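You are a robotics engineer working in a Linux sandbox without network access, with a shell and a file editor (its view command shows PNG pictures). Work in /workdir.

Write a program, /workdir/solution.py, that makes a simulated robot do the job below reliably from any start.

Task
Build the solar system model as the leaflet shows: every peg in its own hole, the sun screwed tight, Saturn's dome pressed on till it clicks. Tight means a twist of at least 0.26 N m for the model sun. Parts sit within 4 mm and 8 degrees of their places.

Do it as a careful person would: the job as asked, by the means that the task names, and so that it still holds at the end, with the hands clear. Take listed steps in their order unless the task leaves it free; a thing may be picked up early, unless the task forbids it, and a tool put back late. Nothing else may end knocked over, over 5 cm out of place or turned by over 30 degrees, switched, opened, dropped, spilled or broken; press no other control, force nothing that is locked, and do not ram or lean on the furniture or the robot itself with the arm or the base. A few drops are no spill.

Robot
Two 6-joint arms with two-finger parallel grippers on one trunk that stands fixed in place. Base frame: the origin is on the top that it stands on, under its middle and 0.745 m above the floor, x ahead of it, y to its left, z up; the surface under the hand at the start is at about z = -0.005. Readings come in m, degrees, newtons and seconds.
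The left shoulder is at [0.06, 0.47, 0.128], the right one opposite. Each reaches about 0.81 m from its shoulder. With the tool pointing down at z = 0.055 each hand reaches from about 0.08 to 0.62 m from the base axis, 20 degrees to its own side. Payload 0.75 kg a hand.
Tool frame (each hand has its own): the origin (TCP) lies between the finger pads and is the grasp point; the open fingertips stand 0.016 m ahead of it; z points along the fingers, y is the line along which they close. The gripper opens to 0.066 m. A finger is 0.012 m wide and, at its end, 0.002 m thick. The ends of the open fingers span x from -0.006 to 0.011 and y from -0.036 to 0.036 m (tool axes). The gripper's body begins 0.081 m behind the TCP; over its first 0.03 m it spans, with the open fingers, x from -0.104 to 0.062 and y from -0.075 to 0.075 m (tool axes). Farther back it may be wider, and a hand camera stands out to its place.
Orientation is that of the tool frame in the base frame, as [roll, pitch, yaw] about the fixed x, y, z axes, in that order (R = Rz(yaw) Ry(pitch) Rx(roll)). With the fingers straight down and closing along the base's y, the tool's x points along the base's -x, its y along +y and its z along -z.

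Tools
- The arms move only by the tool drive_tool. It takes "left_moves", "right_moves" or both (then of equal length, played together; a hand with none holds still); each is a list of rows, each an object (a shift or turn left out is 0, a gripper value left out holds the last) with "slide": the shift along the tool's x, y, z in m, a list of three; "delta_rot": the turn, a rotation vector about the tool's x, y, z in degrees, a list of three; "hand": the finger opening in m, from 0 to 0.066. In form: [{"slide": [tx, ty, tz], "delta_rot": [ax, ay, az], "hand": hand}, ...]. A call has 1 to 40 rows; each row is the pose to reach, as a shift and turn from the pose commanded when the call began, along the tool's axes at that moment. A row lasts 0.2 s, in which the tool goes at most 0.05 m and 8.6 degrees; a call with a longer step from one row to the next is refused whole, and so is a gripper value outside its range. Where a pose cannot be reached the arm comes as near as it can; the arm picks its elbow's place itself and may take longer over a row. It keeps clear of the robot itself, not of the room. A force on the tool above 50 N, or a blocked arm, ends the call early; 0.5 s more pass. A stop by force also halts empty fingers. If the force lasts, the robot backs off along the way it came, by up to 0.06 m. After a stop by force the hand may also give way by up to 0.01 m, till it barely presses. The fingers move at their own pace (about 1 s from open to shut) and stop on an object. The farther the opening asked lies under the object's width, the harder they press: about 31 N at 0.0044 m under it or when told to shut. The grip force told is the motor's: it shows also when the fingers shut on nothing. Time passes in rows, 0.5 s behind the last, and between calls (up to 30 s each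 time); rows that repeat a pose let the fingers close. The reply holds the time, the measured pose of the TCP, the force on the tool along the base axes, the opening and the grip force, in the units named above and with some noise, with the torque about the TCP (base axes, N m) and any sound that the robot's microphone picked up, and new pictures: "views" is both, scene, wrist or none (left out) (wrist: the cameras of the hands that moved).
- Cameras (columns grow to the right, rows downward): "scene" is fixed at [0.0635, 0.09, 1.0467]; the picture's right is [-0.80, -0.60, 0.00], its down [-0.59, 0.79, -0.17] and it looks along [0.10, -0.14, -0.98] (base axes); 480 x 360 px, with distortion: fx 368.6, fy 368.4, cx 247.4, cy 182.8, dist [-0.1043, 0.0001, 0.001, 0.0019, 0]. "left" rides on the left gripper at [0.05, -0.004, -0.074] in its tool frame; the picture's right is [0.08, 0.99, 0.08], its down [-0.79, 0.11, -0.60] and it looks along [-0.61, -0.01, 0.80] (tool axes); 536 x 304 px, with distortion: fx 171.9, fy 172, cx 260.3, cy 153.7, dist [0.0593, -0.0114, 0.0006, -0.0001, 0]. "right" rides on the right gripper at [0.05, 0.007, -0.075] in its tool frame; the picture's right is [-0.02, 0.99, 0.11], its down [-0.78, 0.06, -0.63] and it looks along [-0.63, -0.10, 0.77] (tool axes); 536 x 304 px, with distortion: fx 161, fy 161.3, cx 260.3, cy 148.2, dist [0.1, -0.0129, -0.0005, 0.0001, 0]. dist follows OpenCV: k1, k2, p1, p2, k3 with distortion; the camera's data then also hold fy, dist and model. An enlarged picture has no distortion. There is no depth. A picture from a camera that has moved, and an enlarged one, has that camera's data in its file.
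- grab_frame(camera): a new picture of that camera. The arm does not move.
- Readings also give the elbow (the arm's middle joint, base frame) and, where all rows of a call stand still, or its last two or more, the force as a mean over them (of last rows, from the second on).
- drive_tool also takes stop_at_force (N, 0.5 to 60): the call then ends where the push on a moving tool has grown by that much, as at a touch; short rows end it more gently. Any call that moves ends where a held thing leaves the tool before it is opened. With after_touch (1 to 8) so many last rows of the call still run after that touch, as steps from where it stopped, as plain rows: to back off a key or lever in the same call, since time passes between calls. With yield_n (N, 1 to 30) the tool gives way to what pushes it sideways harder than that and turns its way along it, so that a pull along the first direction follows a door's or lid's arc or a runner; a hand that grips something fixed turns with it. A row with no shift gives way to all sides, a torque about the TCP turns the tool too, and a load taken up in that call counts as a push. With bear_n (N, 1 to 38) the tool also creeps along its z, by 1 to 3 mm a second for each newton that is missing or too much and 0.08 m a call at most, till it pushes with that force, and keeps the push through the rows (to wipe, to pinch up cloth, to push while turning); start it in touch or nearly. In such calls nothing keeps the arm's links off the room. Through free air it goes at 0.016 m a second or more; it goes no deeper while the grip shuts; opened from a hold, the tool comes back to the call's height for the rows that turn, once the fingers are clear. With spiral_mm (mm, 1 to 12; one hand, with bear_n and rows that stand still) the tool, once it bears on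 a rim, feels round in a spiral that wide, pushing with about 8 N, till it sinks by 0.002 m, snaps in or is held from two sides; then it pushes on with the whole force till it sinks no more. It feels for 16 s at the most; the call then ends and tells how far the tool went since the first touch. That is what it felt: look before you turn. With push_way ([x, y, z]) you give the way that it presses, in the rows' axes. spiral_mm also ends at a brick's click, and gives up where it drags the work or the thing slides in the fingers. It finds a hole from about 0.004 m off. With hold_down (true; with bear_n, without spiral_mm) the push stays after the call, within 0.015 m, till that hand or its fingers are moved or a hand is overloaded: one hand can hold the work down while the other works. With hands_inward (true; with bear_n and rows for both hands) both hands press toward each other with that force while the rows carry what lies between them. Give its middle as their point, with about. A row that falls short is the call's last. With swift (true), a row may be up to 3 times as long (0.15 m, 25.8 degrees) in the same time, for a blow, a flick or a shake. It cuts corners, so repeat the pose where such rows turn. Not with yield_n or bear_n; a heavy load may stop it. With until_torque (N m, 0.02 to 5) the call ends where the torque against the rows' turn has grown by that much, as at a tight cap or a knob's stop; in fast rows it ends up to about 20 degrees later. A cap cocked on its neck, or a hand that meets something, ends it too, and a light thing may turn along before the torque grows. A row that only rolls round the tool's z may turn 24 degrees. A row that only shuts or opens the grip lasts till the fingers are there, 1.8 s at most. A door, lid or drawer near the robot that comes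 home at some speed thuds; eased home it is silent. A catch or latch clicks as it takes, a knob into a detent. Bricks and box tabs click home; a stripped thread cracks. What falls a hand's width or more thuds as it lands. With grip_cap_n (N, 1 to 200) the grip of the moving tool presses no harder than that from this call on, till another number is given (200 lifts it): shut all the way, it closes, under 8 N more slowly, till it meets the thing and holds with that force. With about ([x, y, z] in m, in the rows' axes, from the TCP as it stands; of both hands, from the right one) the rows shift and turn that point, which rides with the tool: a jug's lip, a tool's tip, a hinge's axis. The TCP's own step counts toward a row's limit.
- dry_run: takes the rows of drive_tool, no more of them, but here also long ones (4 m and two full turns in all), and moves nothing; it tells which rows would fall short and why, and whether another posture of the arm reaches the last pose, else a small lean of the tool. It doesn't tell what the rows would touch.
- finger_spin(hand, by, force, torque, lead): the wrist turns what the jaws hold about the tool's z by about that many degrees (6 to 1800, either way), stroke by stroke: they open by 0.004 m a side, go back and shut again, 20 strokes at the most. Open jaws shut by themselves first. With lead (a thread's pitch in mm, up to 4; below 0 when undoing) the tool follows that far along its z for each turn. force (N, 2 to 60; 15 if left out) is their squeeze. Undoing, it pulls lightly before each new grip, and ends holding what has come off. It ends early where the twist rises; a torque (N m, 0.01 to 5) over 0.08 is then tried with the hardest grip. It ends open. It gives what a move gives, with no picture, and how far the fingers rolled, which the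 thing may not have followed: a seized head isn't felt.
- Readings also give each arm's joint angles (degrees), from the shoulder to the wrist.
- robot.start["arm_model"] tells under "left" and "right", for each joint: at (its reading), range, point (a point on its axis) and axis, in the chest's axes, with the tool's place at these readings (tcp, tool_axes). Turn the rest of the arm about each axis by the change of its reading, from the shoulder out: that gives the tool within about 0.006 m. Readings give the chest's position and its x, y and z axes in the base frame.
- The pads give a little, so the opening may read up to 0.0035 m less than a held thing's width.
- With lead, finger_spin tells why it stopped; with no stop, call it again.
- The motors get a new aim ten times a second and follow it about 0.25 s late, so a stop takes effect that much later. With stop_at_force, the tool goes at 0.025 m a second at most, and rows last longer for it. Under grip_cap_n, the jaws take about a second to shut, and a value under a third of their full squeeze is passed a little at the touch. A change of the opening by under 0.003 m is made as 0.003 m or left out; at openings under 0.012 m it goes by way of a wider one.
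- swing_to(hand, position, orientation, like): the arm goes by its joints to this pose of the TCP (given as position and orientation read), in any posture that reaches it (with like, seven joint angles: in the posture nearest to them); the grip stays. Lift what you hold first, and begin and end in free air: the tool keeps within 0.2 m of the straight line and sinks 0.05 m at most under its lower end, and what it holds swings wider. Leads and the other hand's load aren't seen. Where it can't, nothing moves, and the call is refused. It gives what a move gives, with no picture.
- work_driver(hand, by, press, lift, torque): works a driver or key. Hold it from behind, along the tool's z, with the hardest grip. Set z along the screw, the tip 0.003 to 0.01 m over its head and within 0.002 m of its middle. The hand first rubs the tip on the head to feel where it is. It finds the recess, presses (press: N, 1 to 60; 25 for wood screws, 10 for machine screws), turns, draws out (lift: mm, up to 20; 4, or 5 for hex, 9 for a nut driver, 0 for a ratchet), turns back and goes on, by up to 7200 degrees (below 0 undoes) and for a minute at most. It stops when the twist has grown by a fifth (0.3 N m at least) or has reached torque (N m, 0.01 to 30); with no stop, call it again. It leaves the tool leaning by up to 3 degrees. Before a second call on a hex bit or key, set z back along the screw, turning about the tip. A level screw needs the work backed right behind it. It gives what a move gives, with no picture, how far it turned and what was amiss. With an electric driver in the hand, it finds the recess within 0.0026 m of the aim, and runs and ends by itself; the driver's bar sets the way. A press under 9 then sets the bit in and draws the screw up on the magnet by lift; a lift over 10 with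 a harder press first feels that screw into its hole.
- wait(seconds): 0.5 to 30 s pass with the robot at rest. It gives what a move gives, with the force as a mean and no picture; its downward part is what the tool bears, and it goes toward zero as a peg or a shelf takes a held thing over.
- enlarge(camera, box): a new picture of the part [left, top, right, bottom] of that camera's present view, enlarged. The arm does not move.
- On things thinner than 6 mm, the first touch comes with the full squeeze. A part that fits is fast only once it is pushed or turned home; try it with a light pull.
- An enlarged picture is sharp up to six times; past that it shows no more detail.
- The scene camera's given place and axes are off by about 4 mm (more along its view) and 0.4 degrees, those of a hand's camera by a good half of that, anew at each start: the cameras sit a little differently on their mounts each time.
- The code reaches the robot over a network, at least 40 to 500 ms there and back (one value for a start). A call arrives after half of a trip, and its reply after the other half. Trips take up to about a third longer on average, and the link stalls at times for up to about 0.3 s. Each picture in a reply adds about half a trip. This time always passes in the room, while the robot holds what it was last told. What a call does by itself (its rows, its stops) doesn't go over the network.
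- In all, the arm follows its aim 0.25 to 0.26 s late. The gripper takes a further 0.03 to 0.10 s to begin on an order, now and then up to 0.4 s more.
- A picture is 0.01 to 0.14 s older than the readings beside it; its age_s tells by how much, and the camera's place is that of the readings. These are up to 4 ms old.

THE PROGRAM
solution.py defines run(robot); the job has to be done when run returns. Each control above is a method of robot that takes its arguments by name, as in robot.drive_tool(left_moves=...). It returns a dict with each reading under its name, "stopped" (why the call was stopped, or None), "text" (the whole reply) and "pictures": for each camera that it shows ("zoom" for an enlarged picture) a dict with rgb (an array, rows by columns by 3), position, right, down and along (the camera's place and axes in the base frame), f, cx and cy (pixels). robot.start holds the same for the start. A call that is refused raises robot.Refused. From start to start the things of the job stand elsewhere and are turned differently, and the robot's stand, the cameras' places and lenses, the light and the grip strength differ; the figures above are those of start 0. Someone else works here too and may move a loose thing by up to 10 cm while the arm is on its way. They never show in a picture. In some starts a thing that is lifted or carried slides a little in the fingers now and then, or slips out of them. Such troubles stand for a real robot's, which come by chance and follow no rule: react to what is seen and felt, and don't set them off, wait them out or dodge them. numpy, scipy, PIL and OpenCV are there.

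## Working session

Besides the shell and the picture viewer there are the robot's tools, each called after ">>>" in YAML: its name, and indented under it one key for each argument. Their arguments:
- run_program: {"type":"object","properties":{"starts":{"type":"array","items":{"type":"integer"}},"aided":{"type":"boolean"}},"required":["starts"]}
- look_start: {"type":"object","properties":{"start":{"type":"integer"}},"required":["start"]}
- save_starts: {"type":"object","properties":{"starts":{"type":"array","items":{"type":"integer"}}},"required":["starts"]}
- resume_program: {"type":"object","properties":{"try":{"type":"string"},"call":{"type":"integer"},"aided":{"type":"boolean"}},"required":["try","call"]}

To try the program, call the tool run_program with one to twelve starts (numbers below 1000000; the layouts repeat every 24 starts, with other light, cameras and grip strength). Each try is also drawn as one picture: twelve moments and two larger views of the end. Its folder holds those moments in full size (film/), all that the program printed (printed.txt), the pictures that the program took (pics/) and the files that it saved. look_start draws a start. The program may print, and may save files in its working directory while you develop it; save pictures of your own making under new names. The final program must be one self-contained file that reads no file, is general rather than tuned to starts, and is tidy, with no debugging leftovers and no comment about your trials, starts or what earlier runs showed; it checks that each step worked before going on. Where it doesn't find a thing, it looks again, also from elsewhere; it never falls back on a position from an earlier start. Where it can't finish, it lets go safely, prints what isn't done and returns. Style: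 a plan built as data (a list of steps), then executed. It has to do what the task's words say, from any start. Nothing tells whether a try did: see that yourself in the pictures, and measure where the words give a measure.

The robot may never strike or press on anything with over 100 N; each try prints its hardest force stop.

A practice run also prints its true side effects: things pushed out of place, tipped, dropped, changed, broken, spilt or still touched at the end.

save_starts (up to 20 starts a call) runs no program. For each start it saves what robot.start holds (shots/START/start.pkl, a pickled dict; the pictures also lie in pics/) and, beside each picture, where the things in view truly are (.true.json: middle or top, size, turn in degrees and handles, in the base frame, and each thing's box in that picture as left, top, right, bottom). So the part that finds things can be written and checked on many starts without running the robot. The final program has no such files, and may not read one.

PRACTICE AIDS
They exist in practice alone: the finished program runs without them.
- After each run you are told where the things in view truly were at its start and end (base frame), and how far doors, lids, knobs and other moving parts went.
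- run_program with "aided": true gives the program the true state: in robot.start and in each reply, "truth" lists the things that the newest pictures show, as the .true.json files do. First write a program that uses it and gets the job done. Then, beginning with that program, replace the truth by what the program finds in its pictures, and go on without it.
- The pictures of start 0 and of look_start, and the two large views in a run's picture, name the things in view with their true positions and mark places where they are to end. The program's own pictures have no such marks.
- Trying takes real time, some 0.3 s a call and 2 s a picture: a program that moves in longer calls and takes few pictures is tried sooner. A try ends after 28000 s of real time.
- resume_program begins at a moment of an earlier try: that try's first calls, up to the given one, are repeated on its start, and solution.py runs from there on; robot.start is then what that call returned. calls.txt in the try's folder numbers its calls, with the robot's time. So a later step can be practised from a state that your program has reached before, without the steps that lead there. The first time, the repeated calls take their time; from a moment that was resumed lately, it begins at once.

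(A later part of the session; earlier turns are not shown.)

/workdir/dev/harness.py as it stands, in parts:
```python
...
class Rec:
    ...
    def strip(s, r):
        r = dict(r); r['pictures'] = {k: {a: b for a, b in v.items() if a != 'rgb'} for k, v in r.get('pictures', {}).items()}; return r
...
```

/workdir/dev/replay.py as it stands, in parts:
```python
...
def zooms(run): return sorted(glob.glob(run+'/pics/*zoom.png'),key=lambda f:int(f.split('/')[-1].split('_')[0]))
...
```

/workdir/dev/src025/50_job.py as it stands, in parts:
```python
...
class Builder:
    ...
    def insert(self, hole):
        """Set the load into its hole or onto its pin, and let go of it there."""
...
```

>>> run_program:
  starts: [117,118,119,120,121,122,123,124,125,126,127,128]

```text
start 117: the program ran to its end; ended at 1001 s after 799 calls; force stops 0; side effects: none; picture: runs/025_start117/film.png
truly, at the start (base frame, m): model mercury middle [0.298, -0.307, 0.021], turned 127.0 degrees; model venus middle [0.383, 0.377, 0.005], turned 179.0 degrees; model earth middle [0.174, -0.261, 0.024], turned -134.0 degrees; model mars middle [0.436, 0.251, 0.028], turned 25.0 degrees; model jupiter middle [0.362, 0.265, 0.037], turned -144.0 degrees; saturn bowl middle [0.324, -0.149, 0.031], turned 63.0 degrees; model uranus middle [0.104, 0.104, 0.026], turned 31.0 degrees; model neptune middle [0.444, 0.376, 0.026], turned 107.0 degrees; saturn ring middle [0.324, -0.229, 0.014], turned 91.0 degrees; model sun middle [0.378, -0.128, 0.023], turned -120.0 degrees; saturn dome middle [0.407, -0.231, 0.025], turned -177.0 degrees; orbit disc middle [0.333, 0.04, 0.016], turned -91.0 degrees; cream work board middle [0.333, 0.04, 0.007], turned -91.0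 degrees; pink t-shirt middle [0.354, -0.435, 0.026], its own corners (two of the hem, then the upper outer ends) [[0.357, -0.514, -0.004], [0.35, -0.442, -0.005], [0.453, -0.388, -0.005], [0.276, -0.488, -0.005]], the middle of its top edge [0.378, -0.352, -0.001], 20% lying open; solar system leaflet middle [0.612, 0.055, 0.127], turned -91.0 degrees
truly, at the end (base frame, m): model mercury middle [0.289, 0.057, 0.032], turned 20.0 degrees; model venus middle [0.303, -0.007, 0.034], turned 115.0 degrees; model earth middle [0.312, 0.101, 0.035], turned 110.0 degrees; model mars middle [0.261, 0.017, 0.033], turned 30.0 degrees; model jupiter middle [0.388, 0.101, 0.042], turned -154.0 degrees; saturn bowl middle [0.394, -0.027, 0.036], turned 41.0 degrees; model uranus middle [0.32, -0.059, 0.037], turned 14.0 degrees; model neptune middle [0.437, 0.045, 0.037], turned -28.0 degrees; saturn ring middle [0.393, -0.027, 0.057], turned 37.0 degrees; model sun middle [0.332, 0.039, 0.051], turned -35.0 degrees; saturn dome middle [0.394, -0.027, 0.07], turned 172.0 degrees; pink t-shirt middle [0.354, -0.435, 0.026], its own corners (two of the hem, then the upper outer ends) [[0.357, -0.514, -0.004], [0.35, -0.442, -0.005], [0.453, -0.388, -0.005], [0.276, -0.488, -0.005]], the middle of its top edge [0.378, -0.352, -0.001], 20% lying open
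The model is built.

start 118: the program ran to its end; ended at 1260 s after 761 calls; force stops 0; side effects: none; picture: runs/025_start118/film.png
truly, at the start (base frame, m): model mercury middle [0.251, 0.273, 0.027], turned -38.0 degrees; model venus middle [0.296, 0.26, 0.029], turned 169.0 degrees; model earth middle [0.158, -0.073, 0.024], turned -112.0 degrees; model mars middle [0.211, -0.215, 0.028], turned -84.0 degrees; model jupiter middle [0.42, 0.211, 0.037], turned -167.0 degrees; saturn bowl middle [0.319, -0.218, 0.031], turned -71.0 degrees; model uranus middle [0.145, 0.058, 0.026], turned 74.0 degrees; model neptune middle [0.317, 0.21, 0.032], turned 35.0 degrees; model moon middle [0.153, 0.233, 0.026], turned -15.0 degrees; saturn ring middle [0.326, -0.295, 0.015], turned 103.0 degrees; model sun middle [0.408, -0.231, 0.031], turned -118.0 degrees; saturn dome middle [0.408, -0.288, 0.025], turned -85.0 degrees; orbit disc middle [0.308, -0.034, 0.016], turned -85.0 degrees; cream work board middle [0.308, -0.034, 0.008], turned -85.0 degrees; solar system leaflet middle [0.56, -0.016, 0.128], turned -86.0 degrees; pink t-shirt middle [0.38, -0.504, 0.027], its own corners (two of the hem, then the upper outer ends) [[0.392, -0.582, -0.003], [0.377, -0.511, -0.004], [0.474, -0.446, -0.004], [0.308, -0.565, -0.004]], the middle of its top edge [0.395, -0.419, 0.0], 20% lying open
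truly, at the end (base frame, m): model mercury middle [0.265, -0.024, 0.031], turned 91.0 degrees; model venus middle [0.286, -0.084, 0.034], turned -149.0 degrees; model earth middle [0.282, 0.021, 0.035], turned -71.0 degrees; model mars middle [0.244, -0.066, 0.033], turned 129.0 degrees; model jupiter middle [0.355, 0.03, 0.042], turned 156.0 degrees; saturn bowl middle [0.376, -0.093, 0.036], turned -117.0 degrees; model uranus middle [0.309, -0.131, 0.037], turned 86.0 degrees; model neptune middle [0.41, -0.018, 0.036], turned 70.0 degrees; model moon middle [0.246, 0.029, 0.031], turned 115.0 degrees; saturn ring middle [0.375, -0.093, 0.056], turned 47.0 degrees; model sun middle [0.309, -0.035, 0.05], turned -27.0 degrees; saturn dome middle [0.375, -0.093, 0.069], turned 166.0 degrees; pink t-shirt middle [0.38, -0.504, 0.027], its own corners (two of the hem, then the upper outer ends) [[0.392, -0.582, -0.003], [0.377, -0.511, -0.004], [0.474, -0.446, -0.004], [0.308, -0.565, -0.004]], the middle of its top edge [0.395, -0.419, 0.0], 20% lying open
The model is built.

start 119: the program ran to its end; ended at 1130 s after 813 calls; force stops 0; side effects: none; picture: runs/025_start119/film.png
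truly, at the start (base frame, m): model mercury middle [0.195, -0.335, 0.029], turned 117.0 degrees; model venus middle [0.346, 0.139, 0.032], turned 30.0 degrees; model earth middle [0.161, -0.271, 0.027], turned -109.0 degrees; model mars middle [0.408, 0.154, 0.031], turned 56.0 degrees; model jupiter middle [0.245, 0.331, 0.034], turned -99.0 degrees; saturn bowl middle [0.305, -0.215, 0.034], turned -108.0 degrees; model uranus middle [0.307, 0.24, 0.035], turned 92.0 degrees; model neptune middle [0.197, 0.177, 0.035], turned -63.0 degrees; saturn ring middle [0.308, -0.294, 0.017], turned 86.0 degrees; model sun middle [0.41, -0.21, 0.025], turned 164.0 degrees; saturn dome middle [0.391, -0.291, 0.028], turned -88.0 degrees; orbit disc middle [0.303, -0.028, 0.019], turned -88.0 degrees; cream work board middle [0.303, -0.028, 0.01], turned -88.0 degrees; solar system leaflet middle [0.565, 0.08, 0.13], turned -89.0 degrees; pink t-shirt middle [0.351, -0.502, 0.029], its own corners (two of the hem, then the upper outer ends) [[0.358, -0.58, -0.001], [0.347, -0.509, -0.001], [0.447, -0.449, -0.001], [0.276, -0.559, -0.001]], the middle of its top edge [0.37, -0.417, 0.003], 20% lying open
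truly, at the end (base frame, m): model mercury middle [0.255, -0.022, 0.034], turned 162.0 degrees; model venus middle [0.272, -0.085, 0.037], turned 75.0 degrees; model earth middle [0.276, 0.022, 0.038], turned 81.0 degrees; model mars middle [0.23, -0.063, 0.036], turned 21.0 degrees; model jupiter middle [0.349, 0.026, 0.045], turned -40.0 degrees; saturn bowl middle [0.363, -0.099, 0.039], turned -143.0 degrees; model uranus middle [0.292, -0.134, 0.04], turned 167.0 degrees; model neptune middle [0.402, -0.026, 0.04], turned 2.0 degrees; model moon middle [0.239, 0.033, 0.034], turned 157.0 degrees; saturn ring middle [0.363, -0.099, 0.06], turned 59.0 degrees; model sun middle [0.298, -0.037, 0.053], turned -135.0 degrees; saturn dome middle [0.363, -0.099, 0.072], turned -97.0 degrees; pink t-shirt middle [0.351, -0.502, 0.029], its own corners (two of the hem, then the upper outer ends) [[0.358, -0.58, -0.001], [0.347, -0.509, -0.001], [0.447, -0.449, -0.001], [0.276, -0.559, -0.001]], the middle of its top edge [0.37, -0.417, 0.003], 20% lying open
The model is built.

start 120: the program ran to its end; ended at 1007 s after 801 calls; force stops 0; side effects: none; picture: runs/025_start120/film.png
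truly, at the start (base frame, m): model mercury middle [0.19, -0.337, 0.026], turned 104.0 degrees; model venus middle [0.37, 0.319, 0.022], turned -45.0 degrees; model earth middle [0.111, -0.192, 0.023], turned -79.0 degrees; model mars middle [0.457, 0.118, 0.021], turned 122.0 degrees; model jupiter middle [0.338, 0.204, 0.035], turned 69.0 degrees; saturn bowl middle [0.307, -0.221, 0.03], turned -39.0 degrees; model uranus middle [0.175, 0.168, 0.025], turned -103.0 degrees; model neptune middle [0.438, 0.28, 0.025], turned 164.0 degrees; saturn ring middle [0.301, -0.314, 0.014], turned 70.0 degrees; model sun middle [0.386, -0.261, 0.03], turned 131.0 degrees; saturn dome middle [0.381, -0.316, 0.024], turned -91.0 degrees; orbit disc middle [0.312, -0.06, 0.016], turned -91.0 degrees; cream work board middle [0.312, -0.06, 0.007], turned -91.0 degrees; solar system leaflet middle [0.581, -0.066, 0.128], turned -91.0 degrees; pink t-shirt middle [0.331, -0.535, 0.027], its own corners (two of the hem, then the upper outer ends) [[0.334, -0.614, -0.003], [0.327, -0.542, -0.004], [0.431, -0.488, -0.004], [0.253, -0.588, -0.004]], the middle of its top edge [0.356, -0.452, 0.0], 20% lying open
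truly, at the end (base frame, m): model mercury middle [0.273, -0.048, 0.03], turned 177.0 degrees; model venus middle [0.285, -0.108, 0.033], turned 167.0 degrees; model earth middle [0.294, -0.007, 0.033], turned 52.0 degrees; model mars middle [0.247, -0.086, 0.032], turned 107.0 degrees; model jupiter middle [0.365, -0.006, 0.04], turned 114.0 degrees; saturn bowl middle [0.371, -0.127, 0.034], turned -90.0 degrees; model uranus middle [0.301, -0.157, 0.036], turned -85.0 degrees; model neptune middle [0.412, -0.059, 0.035], turned -166.0 degrees; model moon middle [0.26, 0.006, 0.03], turned -3.0 degrees; saturn ring middle [0.371, -0.127, 0.055], turned -100.0 degrees; model sun middle [0.313, -0.064, 0.048], turned 176.0 degrees; saturn dome middle [0.371, -0.127, 0.067], turned -118.0 degrees; pink t-shirt middle [0.331, -0.535, 0.027], its own corners (two of the hem, then the upper outer ends) [[0.334, -0.614, -0.003], [0.327, -0.542, -0.004], [0.431, -0.488, -0.004], [0.253, -0.588, -0.004]], the middle of its top edge [0.356, -0.452, 0.0], 20% lying open; orbit disc middle [0.313, -0.064, 0.016], turned -92.0 degrees
The model is built.

start 121: the program ran to its end; ended at 1163 s after 882 calls; force stops 0; side effects: none; picture: runs/025_start121/film.png
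truly, at the start (base frame, m): model mercury middle [0.134, -0.288, 0.016], turned -13.0 degrees; model venus middle [0.435, 0.228, -0.001], turned 86.0 degrees; model earth middle [0.108, -0.087, 0.019], turned -102.0 degrees; model mars middle [0.317, 0.333, 0.017], turned -170.0 degrees; model jupiter middle [0.238, 0.276, 0.031], turned 153.0 degrees; saturn bowl middle [0.354, -0.188, 0.025], turned 124.0 degrees; model uranus middle [0.104, 0.006, 0.021], turned -32.0 degrees; model neptune middle [0.3, 0.194, 0.026], turned 148.0 degrees; model moon middle [0.184, 0.272, 0.021], turned 129.0 degrees; saturn ring middle [0.32, -0.261, 0.01], turned 110.0 degrees; model sun middle [0.422, -0.185, 0.018], turned 102.0 degrees; saturn dome middle [0.398, -0.253, 0.02], turned -85.0 degrees; orbit disc middle [0.301, -0.012, 0.012], turned -85.0 degrees; cream work board middle [0.301, -0.012, 0.004], turned -85.0 degrees; solar system leaflet middle [0.565, -0.04, 0.124], turned -84.0 degrees; pink t-shirt middle [0.376, -0.482, 0.023], its own corners (two of the hem, then the upper outer ends) [[0.388, -0.56, -0.007], [0.373, -0.489, -0.007], [0.47, -0.423, -0.007], [0.305, -0.544, -0.007]], the middle of its top edge [0.391, -0.396, -0.003], 20% lying open
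truly, at the end (base frame, m): model mercury middle [0.258, -0.007, 0.026], turned 144.0 degrees; model venus middle [0.279, -0.063, 0.028], turned 67.0 degrees; model earth middle [0.272, 0.036, 0.029], turned -64.0 degrees; model mars middle [0.238, -0.047, 0.027], turned -69.0 degrees; model jupiter middle [0.341, 0.048, 0.036], turned -138.0 degrees; saturn bowl middle [0.365, -0.068, 0.03], turned -91.0 degrees; model uranus middle [0.302, -0.107, 0.031], turned -82.0 degrees; model neptune middle [0.395, 0.004, 0.031], turned 34.0 degrees; model moon middle [0.237, 0.044, 0.025], turned -98.0 degrees; saturn ring middle [0.365, -0.068, 0.05], turned 62.0 degrees; model sun middle [0.299, -0.016, 0.044], turned 16.0 degrees; saturn dome middle [0.365, -0.068, 0.062], turned 153.0 degrees; pink t-shirt middle [0.376, -0.482, 0.023], its own corners (two of the hem, then the upper outer ends) [[0.388, -0.56, -0.007], [0.373, -0.489, -0.007], [0.47, -0.423, -0.007], [0.305, -0.544, -0.007]], the middle of its top edge [0.391, -0.396, -0.003], 20% lying open
Trouble: the bowl is not where it was
The model is built.

start 122: the program ran to its end; ended at 1136 s after 873 calls; force stops 0; side effects: none; picture: runs/025_start122/film.png
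truly, at the start (base frame, m): model venus middle [0.418, 0.307, 0.032], turned 101.0 degrees; model earth middle [0.18, -0.097, 0.027], turned 128.0 degrees; model mars middle [0.347, 0.381, 0.008], turned -139.0 degrees; model jupiter middle [0.487, 0.413, 0.034], turned 23.0 degrees; saturn bowl middle [0.325, -0.151, 0.034], turned 52.0 degrees; model uranus middle [0.138, 0.163, 0.029], turned 129.0 degrees; model neptune middle [0.458, 0.345, 0.035], turned -43.0 degrees; model moon middle [0.25, 0.304, 0.029], turned 102.0 degrees; saturn ring middle [0.317, -0.231, 0.017], turned -113.0 degrees; model sun middle [0.391, -0.137, 0.033], turned 148.0 degrees; saturn dome middle [0.4, -0.239, 0.028], turned -96.0 degrees; orbit disc middle [0.35, 0.037, 0.019], turned -96.0 degrees; cream work board middle [0.35, 0.037, 0.01], turned -96.0 degrees; solar system leaflet middle [0.617, 0.003, 0.13], turned -94.0 degrees; pink t-shirt middle [0.329, -0.439, 0.029], its own corners (two of the hem, then the upper outer ends) [[0.325, -0.518, -0.001], [0.324, -0.445, -0.002], [0.432, -0.4, -0.002], [0.247, -0.485, -0.002]], the middle of its top edge [0.361, -0.358, 0.002], 20% lying open
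truly, at the end (base frame, m): model mercury middle [0.31, 0.059, 0.034], turned -22.0 degrees; model venus middle [0.317, -0.006, 0.037], turned 49.0 degrees; model earth middle [0.336, 0.1, 0.038], turned 152.0 degrees; model mars middle [0.279, 0.021, 0.036], turned -26.0 degrees; model jupiter middle [0.411, 0.095, 0.045], turned -58.0 degrees; saturn bowl middle [0.406, -0.033, 0.039], turned -48.0 degrees; model uranus middle [0.33, -0.058, 0.04], turned 154.0 degrees; model neptune middle [0.456, 0.035, 0.04], turned -142.0 degrees; model moon middle [0.301, 0.117, 0.034], turned -171.0 degrees; saturn ring middle [0.406, -0.033, 0.06], turned 175.0 degrees; model sun middle [0.35, 0.038, 0.054], turned -61.0 degrees; saturn dome middle [0.406, -0.033, 0.073], turned -135.0 degrees; pink t-shirt middle [0.329, -0.439, 0.029], its own corners (two of the hem, then the upper outer ends) [[0.325, -0.518, -0.001], [0.324, -0.445, -0.002], [0.432, -0.4, -0.002], [0.247, -0.485, -0.002]], the middle of its top edge [0.361, -0.358, 0.002], 20% lying open
Trouble: the arm was stopped on its way
Trouble: the sun slipped out of the fingers
Trouble: the bowl is not where it was
The model is built.

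start 123: the program ran to its end; ended at 1243 s after 821 calls; force stops 0; side effects: none; picture: runs/025_start123/film.png
truly, at the start (base frame, m): model venus middle [0.335, 0.247, 0.026], turned 163.0 degrees; model earth middle [0.207, -0.244, 0.033], turned -151.0 degrees; model mars middle [0.435, 0.049, 0.031], turned 152.0 degrees; model jupiter middle [0.322, 0.067, 0.04], turned 2.0 degrees; saturn bowl middle [0.298, -0.28, 0.034], turned -57.0 degrees; model uranus middle [0.165, 0.129, 0.029], turned -46.0 degrees; model neptune middle [0.44, 0.132, 0.035], turned -73.0 degrees; model moon middle [0.221, 0.184, 0.029], turned -62.0 degrees; saturn ring middle [0.291, -0.358, 0.018], turned -106.0 degrees; model sun middle [0.37, -0.298, 0.034], turned -138.0 degrees; saturn dome middle [0.375, -0.365, 0.028], turned -11.0 degrees; orbit disc middle [0.317, -0.094, 0.02], turned -95.0 degrees; cream work board middle [0.317, -0.094, 0.011], turned -95.0 degrees; pink t-shirt middle [0.31, -0.57, 0.03], its own corners (two of the hem, then the upper outer ends) [[0.308, -0.649, -0.001], [0.305, -0.577, -0.001], [0.412, -0.529, -0.001], [0.229, -0.619, -0.001]], the middle of its top edge [0.339, -0.488, 0.003], 20% lying open; solar system leaflet middle [0.572, -0.126, 0.131], turned -94.0 degrees
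truly, at the end (base frame, m): model mercury middle [0.274, -0.078, 0.035], turned 166.0 degrees; model venus middle [0.283, -0.142, 0.037], turned -65.0 degrees; model earth middle [0.299, -0.037, 0.038], turned 10.0 degrees; model mars middle [0.244, -0.116, 0.036], turned 146.0 degrees; model jupiter middle [0.373, -0.041, 0.045], turned -55.0 degrees; saturn bowl middle [0.371, -0.167, 0.039], turned 117.0 degrees; model uranus middle [0.297, -0.193, 0.04], turned -26.0 degrees; model neptune middle [0.419, -0.099, 0.04], turned -151.0 degrees; model moon middle [0.264, -0.022, 0.034], turned 32.0 degrees; saturn ring middle [0.371, -0.167, 0.06], turned 88.0 degrees; model sun middle [0.315, -0.098, 0.054], turned 127.0 degrees; saturn dome middle [0.371, -0.167, 0.073], turned -125.0 degrees; pink t-shirt middle [0.31, -0.57, 0.03], its own corners (two of the hem, then the upper outer ends) [[0.308, -0.649, -0.001], [0.305, -0.577, -0.001], [0.412, -0.529, -0.001], [0.229, -0.619, -0.001]], the middle of its top edge [0.339, -0.488, 0.003], 20% lying open; orbit disc middle [0.315, -0.098, 0.02], turned -96.0 degrees; cream work board middle [0.317, -0.094, 0.011], turned -95.0 degrees
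The model is built.

start 124: the program ran to its end; ended at 976 s after 774 calls; force stops 0; side effects: none; picture: runs/025_start124/film.png
truly, at the start (base frame, m): model mercury middle [0.161, -0.286, 0.023], turned 160.0 degrees; model venus middle [0.343, 0.201, 0.031], turned -51.0 degrees; model earth middle [0.173, -0.219, 0.026], turned 177.0 degrees; model mars middle [0.296, 0.3, 0.024], turned -174.0 degrees; model jupiter middle [0.307, -0.209, 0.039], turned 28.0 degrees; saturn bowl middle [0.449, 0.154, 0.033], turned -48.0 degrees; model uranus middle [0.129, 0.024, 0.029], turned -75.0 degrees; model neptune middle [0.455, 0.224, 0.034], turned 54.0 degrees; model moon middle [0.203, 0.197, 0.028], turned 173.0 degrees; saturn ring middle [0.303, -0.303, 0.017], turned 73.0 degrees; model sun middle [0.372, -0.25, 0.033], turned 160.0 degrees; saturn dome middle [0.384, -0.306, 0.027], turned -92.0 degrees; orbit disc middle [0.316, -0.045, 0.019], turned -92.0 degrees; cream work board middle [0.316, -0.045, 0.01], turned -92.0 degrees; solar system leaflet middle [0.586, -0.029, 0.131], turned -92.0 degrees; pink t-shirt middle [0.332, -0.521, 0.03], its own corners (two of the hem, then the upper outer ends) [[0.334, -0.6, -0.001], [0.328, -0.527, -0.001], [0.432, -0.474, -0.001], [0.253, -0.573, -0.001]], the middle of its top edge [0.357, -0.438, 0.003], 20% lying open
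truly, at the end (base frame, m): model mercury middle [0.276, -0.03, 0.034], turned -26.0 degrees; model venus middle [0.289, -0.092, 0.036], turned -21.0 degrees; model earth middle [0.298, 0.011, 0.037], turned 15.0 degrees; model mars middle [0.25, -0.069, 0.035], turned -84.0 degrees; model jupiter middle [0.371, 0.011, 0.044], turned 138.0 degrees; saturn bowl middle [0.376, -0.111, 0.038], turned -133.0 degrees; model uranus middle [0.305, -0.141, 0.039], turned -78.0 degrees; model neptune middle [0.418, -0.043, 0.039], turned 59.0 degrees; model moon middle [0.264, 0.024, 0.033], turned -64.0 degrees; saturn ring middle [0.376, -0.112, 0.059], turned -107.0 degrees; model sun middle [0.317, -0.047, 0.052], turned 132.0 degrees; saturn dome middle [0.376, -0.111, 0.071], turned -86.0 degrees; pink t-shirt middle [0.332, -0.521, 0.03], its own corners (two of the hem, then the upper outer ends) [[0.334, -0.6, -0.001], [0.328, -0.527, -0.001], [0.432, -0.474, -0.001], [0.253, -0.573, -0.001]], the middle of its top edge [0.357, -0.438, 0.003], 20% lying open
The model is built.

start 125: the program ran to its end; ended at 1029 s after 781 calls; force stops 0; side effects: none; picture: runs/025_start125/film.png
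truly, at the start (base frame, m): model mercury middle [0.157, 0.224, 0.025], turned 104.0 degrees; model venus middle [0.364, 0.097, 0.028], turned -59.0 degrees; model earth middle [0.112, -0.091, 0.023], turned -23.0 degrees; model mars middle [0.42, 0.269, 0.021], turned 179.0 degrees; model jupiter middle [0.266, -0.245, 0.035], turned -36.0 degrees; saturn bowl middle [0.241, 0.225, 0.029], turned 50.0 degrees; model uranus middle [0.375, 0.238, 0.031], turned -172.0 degrees; model neptune middle [0.14, 0.153, 0.03], turned 124.0 degrees; model moon middle [0.221, -0.278, 0.025], turned -168.0 degrees; saturn ring middle [0.268, -0.321, 0.014], turned -85.0 degrees; model sun middle [0.368, -0.237, 0.022], turned -135.0 degrees; saturn dome middle [0.348, -0.318, 0.024], turned -88.0 degrees; orbit disc middle [0.266, -0.067, 0.016], turned -88.0 degrees; solar system leaflet middle [0.528, -0.102, 0.128], turned -88.0 degrees; cream work board middle [0.266, -0.067, 0.007], turned -88.0 degrees
truly, at the end (base frame, m): model mercury middle [0.225, -0.055, 0.03], turned -151.0 degrees; model venus middle [0.241, -0.114, 0.032], turned -103.0 degrees; model earth middle [0.244, -0.013, 0.033], turned 160.0 degrees; model mars middle [0.201, -0.094, 0.031], turned -133.0 degrees; model jupiter middle [0.315, -0.008, 0.04], turned -103.0 degrees; saturn bowl middle [0.328, -0.128, 0.034], turned 89.0 degrees; model uranus middle [0.26, -0.162, 0.035], turned -114.0 degrees; model neptune middle [0.365, -0.058, 0.035], turned -174.0 degrees; model moon middle [0.209, -0.002, 0.029], turned -131.0 degrees; saturn ring middle [0.329, -0.127, 0.054], turned 121.0 degrees; model sun middle [0.266, -0.069, 0.048], turned -143.0 degrees; saturn dome middle [0.329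, -0.127, 0.066], turned -115.0 degrees; pink t-shirt middle [0.31, -0.541, 0.027], its own corners (two of the hem, then the upper outer ends) [[0.317, -0.62, -0.004], [0.306, -0.548, -0.004], [0.407, -0.489, -0.004], [0.235, -0.598, -0.004]], the middle of its top edge [0.33, -0.456, 0.0], 20% lying open; orbit disc middle [0.266, -0.069, 0.016], turned -89.0 degrees; solar system leaflet middle [0.528, -0.102, 0.128], turned -88.0 degrees
The model is built.

start 126: the program ran to its end; ended at 943 s after 736 calls; force stops 0; side effects: none; picture: runs/025_start126/film.png
truly, at the start (base frame, m): model mercury middle [0.314, 0.333, 0.028], turned -44.0 degrees; model venus middle [0.428, 0.205, 0.03], turned 8.0 degrees; model earth middle [0.169, -0.114, 0.025], turned -104.0 degrees; model mars middle [0.207, -0.259, 0.029], turned -157.0 degrees; model jupiter middle [0.399, 0.37, 0.032], turned -66.0 degrees; saturn bowl middle [0.308, -0.117, 0.032], turned -30.0 degrees; model uranus middle [0.178, 0.186, 0.028], turned -39.0 degrees; model neptune middle [0.445, 0.305, 0.033], turned 55.0 degrees; model moon middle [0.233, 0.378, 0.021], turned -30.0 degrees; saturn ring middle [0.307, -0.231, 0.016], turned -81.0 degrees; model sun middle [0.454, -0.157, 0.023], turned -14.0 degrees; saturn dome middle [0.39, -0.234, 0.026], turned -93.0 degrees; orbit disc middle [0.324, 0.031, 0.018], turned -93.0 degrees; cream work board middle [0.324, 0.031, 0.009], turned -93.0 degrees; solar system leaflet middle [0.597, 0.026, 0.129], turned -92.0 degrees; pink t-shirt middle [0.333, -0.444, 0.028], its own corners (two of the hem, then the upper outer ends) [[0.334, -0.524, -0.002], [0.328, -0.451, -0.002], [0.433, -0.4, -0.003],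 [0.253, -0.496, -0.003]], the middle of its top edge [0.359, -0.362, 0.001], 20% lying open
truly, at the end (base frame, m): model mercury middle [0.283, 0.051, 0.033], turned -155.0 degrees; model venus middle [0.294, -0.012, 0.035], turned -11.0 degrees; model earth middle [0.306, 0.093, 0.036], turned -81.0 degrees; model mars middle [0.255, 0.013, 0.034], turned 77.0 degrees; model jupiter middle [0.379, 0.092, 0.043], turned -66.0 degrees; saturn bowl middle [0.382, -0.033, 0.037], turned -61.0 degrees; model uranus middle [0.31, -0.062, 0.038], turned 87.0 degrees; model neptune middle [0.426, 0.036, 0.038], turned 54.0 degrees; model moon middle [0.271, 0.107, 0.032], turned 174.0 degrees; saturn ring middle [0.382, -0.034, 0.058], turned -126.0 degrees; model sun middle [0.324, 0.033, 0.051], turned 159.0 degrees; saturn dome middle [0.381, -0.033, 0.07], turned -118.0 degrees; pink t-shirt middle [0.333, -0.444, 0.028], its own corners (two of the hem, then the upper outer ends) [[0.334, -0.524, -0.002], [0.328, -0.451, -0.002], [0.433, -0.4, -0.003], [0.253, -0.496, -0.003]], the middle of its top edge [0.359, -0.362, 0.001], 20% lying open
The model is built.

start 127: the program ran to its end; ended at 1204 s after 799 calls; force stops 0; side effects: none; picture: runs/025_start127/film.png
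truly, at the start (base frame, m): model mercury middle [0.153, -0.342, 0.018], turned -121.0 degrees; model venus middle [0.418, 0.139, 0.027], turned -25.0 degrees; model earth middle [0.249, -0.21, 0.027], turned 59.0 degrees; model mars middle [0.478, 0.186, 0.02], turned 101.0 degrees; model jupiter middle [0.346, 0.245, 0.035], turned -100.0 degrees; saturn bowl middle [0.311, -0.233, 0.028], turned -124.0 degrees; model uranus middle [0.267, 0.136, 0.03], turned 18.0 degrees; model neptune middle [0.431, 0.224, 0.029], turned 74.0 degrees; model moon middle [0.252, 0.235, 0.023], turned 0.0 degrees; saturn ring middle [0.302, -0.337, 0.012], turned -99.0 degrees; model sun middle [0.443, -0.235, 0.019], turned -13.0 degrees; saturn dome middle [0.386, -0.34, 0.022], turned -92.0 degrees; orbit disc middle [0.315, -0.07, 0.014], turned -92.0 degrees; cream work board middle [0.315, -0.07, 0.005], turned -92.0 degrees; pink t-shirt middle [0.33, -0.545, 0.024], its own corners (two of the hem, then the upper outer ends) [[0.333, -0.625, -0.006], [0.326, -0.552, -0.007], [0.43, -0.499, -0.007], [0.252, -0.598, -0.007]], the middle of its top edge [0.356, -0.462, -0.003], 20% lying open; solar system leaflet middle [0.584, -0.136, 0.125], turned -92.0 degrees
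truly, at the end (base frame, m): model mercury middle [0.271, -0.054, 0.029], turned -45.0 degrees; model venus middle [0.284, -0.118, 0.032], turned 11.0 degrees; model earth middle [0.294, -0.011, 0.032], turned -122.0 degrees; model mars middle [0.243, -0.094, 0.03], turned 53.0 degrees; model jupiter middle [0.369, -0.011, 0.04], turned -54.0 degrees; saturn bowl middle [0.374, -0.138, 0.033], turned -149.0 degrees; model uranus middle [0.301, -0.169, 0.035], turned 49.0 degrees; model neptune middle [0.418, -0.067, 0.034], turned -31.0 degrees; model moon middle [0.258, 0.002, 0.028], turned -126.0 degrees; saturn ring middle [0.375, -0.138, 0.055], turned 103.0 degrees; model sun middle [0.313, -0.072, 0.048], turned -168.0 degrees; saturn dome middle [0.374, -0.138, 0.067], turned 154.0 degrees; pink t-shirt middle [0.33, -0.545, 0.024], its own corners (two of the hem, then the upper outer ends) [[0.333, -0.625, -0.006], [0.326, -0.552, -0.007], [0.43, -0.499, -0.007], [0.252, -0.598, -0.007]], the middle of its top edge [0.356, -0.462, -0.003], 20% lying open; orbit disc middle [0.313, -0.072, 0.014], turned -92.0 degrees
The model is built.

start 128: the program ran to its end; ended at 947 s after 763 calls; force stops 0; side effects: none; picture: runs/025_start128/film.png
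truly, at the start (base frame, m): model mercury middle [0.25, -0.221, 0.024], turned 60.0 degrees; model venus middle [0.349, 0.282, 0.027], turned -171.0 degrees; model earth middle [0.185, -0.146, 0.022], turned 3.0 degrees; model mars middle [0.382, 0.319, 0.02], turned -159.0 degrees; model jupiter middle [0.484, -0.23, 0.034], turned -167.0 degrees; saturn bowl middle [0.341, 0.115, 0.028], turned -2.0 degrees; model uranus middle [0.157, 0.094, 0.024], turned 116.0 degrees; model neptune middle [0.435, 0.309, 0.023], turned -161.0 degrees; model moon middle [0.252, 0.237, 0.023], turned -27.0 degrees; saturn ring middle [0.353, -0.29, 0.012], turned -95.0 degrees; model sun middle [0.412, -0.221, 0.028], turned -47.0 degrees; saturn dome middle [0.434, -0.28, 0.022], turned -83.0 degrees; orbit disc middle [0.327, -0.032, 0.014], turned -83.0 degrees; cream work board middle [0.327, -0.032, 0.006], turned -83.0 degrees; solar system leaflet middle [0.6, -0.016, 0.126], turned -84.0 degrees; pink t-shirt middle [0.414, -0.5, 0.025], its own corners (two of the hem, then the upper outer ends) [[0.428, -0.578, -0.005], [0.411, -0.508, -0.006], [0.506, -0.44, -0.006], [0.344, -0.564, -0.006]], the middle of its top edge [0.427, -0.414, -0.002], 20% lying open
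truly, at the end (base frame, m): model mercury middle [0.285, -0.024, 0.029], turned -107.0 degrees; model venus middle [0.308, -0.082, 0.031], turned -138.0 degrees; model earth middle [0.3, 0.021, 0.032], turned -116.0 degrees; model mars middle [0.265, -0.066, 0.03], turned -97.0 degrees; model jupiter middle [0.371, 0.033, 0.039], turned -128.0 degrees; saturn bowl middle [0.397, -0.087, 0.033], turned 61.0 degrees; model uranus middle [0.332, -0.128, 0.034], turned 147.0 degrees; model neptune middle [0.428, -0.012, 0.034], turned -150.0 degrees; model moon middle [0.264, 0.028, 0.028], turned 77.0 degrees; saturn ring middle [0.397, -0.087, 0.054], turned -133.0 degrees; model sun middle [0.328, -0.033, 0.047], turned 28.0 degrees; saturn dome middle [0.397, -0.087, 0.066], turned -77.0 degrees; pink t-shirt middle [0.414, -0.5, 0.025], its own corners (two of the hem, then the upper outer ends) [[0.428, -0.578, -0.005], [0.411, -0.508, -0.006], [0.506, -0.44, -0.006], [0.344, -0.564, -0.006]], the middle of its top edge [0.427, -0.414, -0.002], 20% lying open
The model is built.
```

```bash
cd /workdir && sort -n /tmp/memlog.txt | tail -1; cat > exp/verify.py <<'E'
import sys,numpy as np
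H=dict(mercury=(46,250),venus=(55,330),earth=(64,200),mars=(74,290),jupiter=(83.2,140),bowl=(91,45),uranus=(99,355),neptune=(106.1,95),moon=(93.1,218.95),ring=(91,45),sun=(0,0),dome=(91,45))
R=dict(mercury=8,venus=11,earth=12,mars=9.5,jupiter=21,uranus=15,neptune=14.5,moon=7)
for line in sys.stdin:
    n,dz,*c=line.strip().split(';'); P={k:np.array(v.split(),float) for k,v in zip(H,c) if v.strip()}
    m=np.array([H[k][0]*np.exp(1j*np.radians(H[k][1])) for k in P]); p=np.array([complex(*v[:2]) for v in P.values()])
    x=np.linalg.lstsq(np.c_[m,m*0+1],p,rcond=None)[0]; s=abs(x[0]); r=abs(p-x[0]*m-x[1])
    h=[P[k][2]-float(dz)-s*(5-14+(40+1.6*R[k])/2) for k in R if k in P]
    print(n,len(P),'parts  scale %.3f  worst xy %.1f mm  peg height err %.1f..%.1f  sun over disc %.1f  dome over ring %.1f'%(s,r.max(),min(h),max(h),(P['sun'][2]-float(dz))/s,(P['dome'][2]-P['ring'][2])/s))
E
python3 exp/verify.py <<'E'
117;16;289 57 32;303 -7 34;312 101 35;261 17 33;388 101 42;394 -27 36;320 -59 37;437 45 37;;393 -27 57;332 39 51;394 -27 70
118;16;265 -24 31;286 -84 34;282 21 35;244 -66 33;355 30 42;376 -93 36;309 -131 37;410 -18 36;246 29 31;375 -93 56;309 -35 50;375 -93 69
119;19;255 -22 34;272 -85 37;276 22 38;230 -63 36;349 26 45;363 -99 39;292 -134 40;402 -26 40;239 33 34;363 -99 60;298 -37 53;363 -99 72
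120;16;273 -48 30;285 -108 33;294 -7 33;247 -86 32;365 -6 40;371 -127 34;301 -157 36;412 -59 35;260 6 30;371 -127 55;313 -64 48;371 -127 67
121;12;258 -7 26;279 -63 28;272 36 29;238 -47 27;341 48 36;365 -68 30;302 -107 31;395 4 31;237 44 25;365 -68 50;299 -16 44;365 -68 62
122;19;310 59 34;317 -6 37;336 100 38;279 21 36;411 95 45;406 -33 39;330 -58 40;456 35 40;301 117 34;406 -33 60;350 38 54;406 -33 73
123;20;274 -78 35;283 -142 37;299 -37 38;244 -116 36;373 -41 45;371 -167 39;297 -193 40;419 -99 40;264 -22 34;371 -167 60;315 -98 54;371 -167 73
124;19;276 -30 34;289 -92 36;298 11 37;250 -69 35;371 11 44;376 -111 38;305 -141 39;418 -43 39;264 24 33;376 -112 59;317 -47 52;376 -111 71
125;16;225 -55 30;241 -114 32;244 -13 33;201 -94 31;315 -8 40;328 -128 34;260 -162 35;365 -58 35;209 -2 29;329 -127 54;266 -69 48;329 -127 66
126;18;283 51 33;294 -12 35;306 93 36;255 13 34;379 92 43;382 -33 37;310 -62 38;426 36 38;271 107 32;382 -34 58;324 33 51;381 -33 70
127;14;271 -54 29;284 -118 32;294 -11 32;243 -94 30;369 -11 40;374 -138 33;301 -169 35;418 -67 34;258 2 28;375 -138 55;313 -72 48;374 -138 67
128;14;285 -24 29;308 -82 31;300 21 32;265 -66 30;371 33 39;397 -87 33;332 -128 34;428 -12 34;264 28 28;397 -87 54;328 -33 47;397 -87 66
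E
ls runs/025_start117/film; grep -v -E "enlarge|drive_tool$|swing_to$" runs/025_start122/calls.txt | head; python3 - <<'E'
import sys; sys.path.insert(0,'dev')
from replay import *
z=zooms('/workdir/runs/025_start117'); a=[cv2.imread(f) for f in (z[-1],z[-4],z[-11],z[-18],z[-25],z[-28])]
cv2.imwrite('/tmp/m.png',np.vstack([np.hstack(a[:3]),np.hstack(a[3:])]))
E
```

```text
3419
117 11 parts  scale 1.000  worst xy 0.7 mm  peg height err -2.0..-1.4  sun over disc 35.0  dome over ring 13.0
118 12 parts  scale 0.968  worst xy 1.0 mm  peg height err -1.9..-0.9  sun over disc 35.1  dome over ring 13.4
119 12 parts  scale 0.984  worst xy 0.9 mm  peg height err -2.1..-1.2  sun over disc 34.5  dome over ring 12.2
120 12 parts  scale 0.941  worst xy 0.6 mm  peg height err -2.4..-1.5  sun over disc 34.0  dome over ring 12.8
121 12 parts  scale 0.922  worst xy 0.6 mm  peg height err -2.3..-1.6  sun over disc 34.7  dome over ring 13.0
122 12 parts  scale 0.995  worst xy 0.6 mm  peg height err -2.3..-1.5  sun over disc 35.2  dome over ring 13.1
123 12 parts  scale 0.981  worst xy 0.6 mm  peg height err -2.6..-2.1  sun over disc 34.7  dome over ring 13.3
124 12 parts  scale 0.955  worst xy 0.7 mm  peg height err -2.0..-1.6  sun over disc 34.5  dome over ring 12.6
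125 12 parts  scale 0.941  worst xy 1.1 mm  peg height err -2.6..-2.2  sun over disc 34.0  dome over ring 12.8
126 12 parts  scale 0.970  worst xy 1.0 mm  peg height err -2.3..-1.9  sun over disc 34.0  dome over ring 12.4
127 12 parts  scale 0.991  worst xy 0.7 mm  peg height err -2.5..-1.6  sun over disc 34.3  dome over ring 12.1
128 12 parts  scale 0.957  worst xy 0.6 mm  peg height err -2.0..-1.6  sun over disc 34.5  dome over ring 12.5
00_0s.png
01_40s.png
02_67s.png
03_105s.png
04_172s.png
05_244s.png
06_305s.png
07_425s.png
08_534s.png
09_730s.png
10_859s.png
11_1001s.png
```

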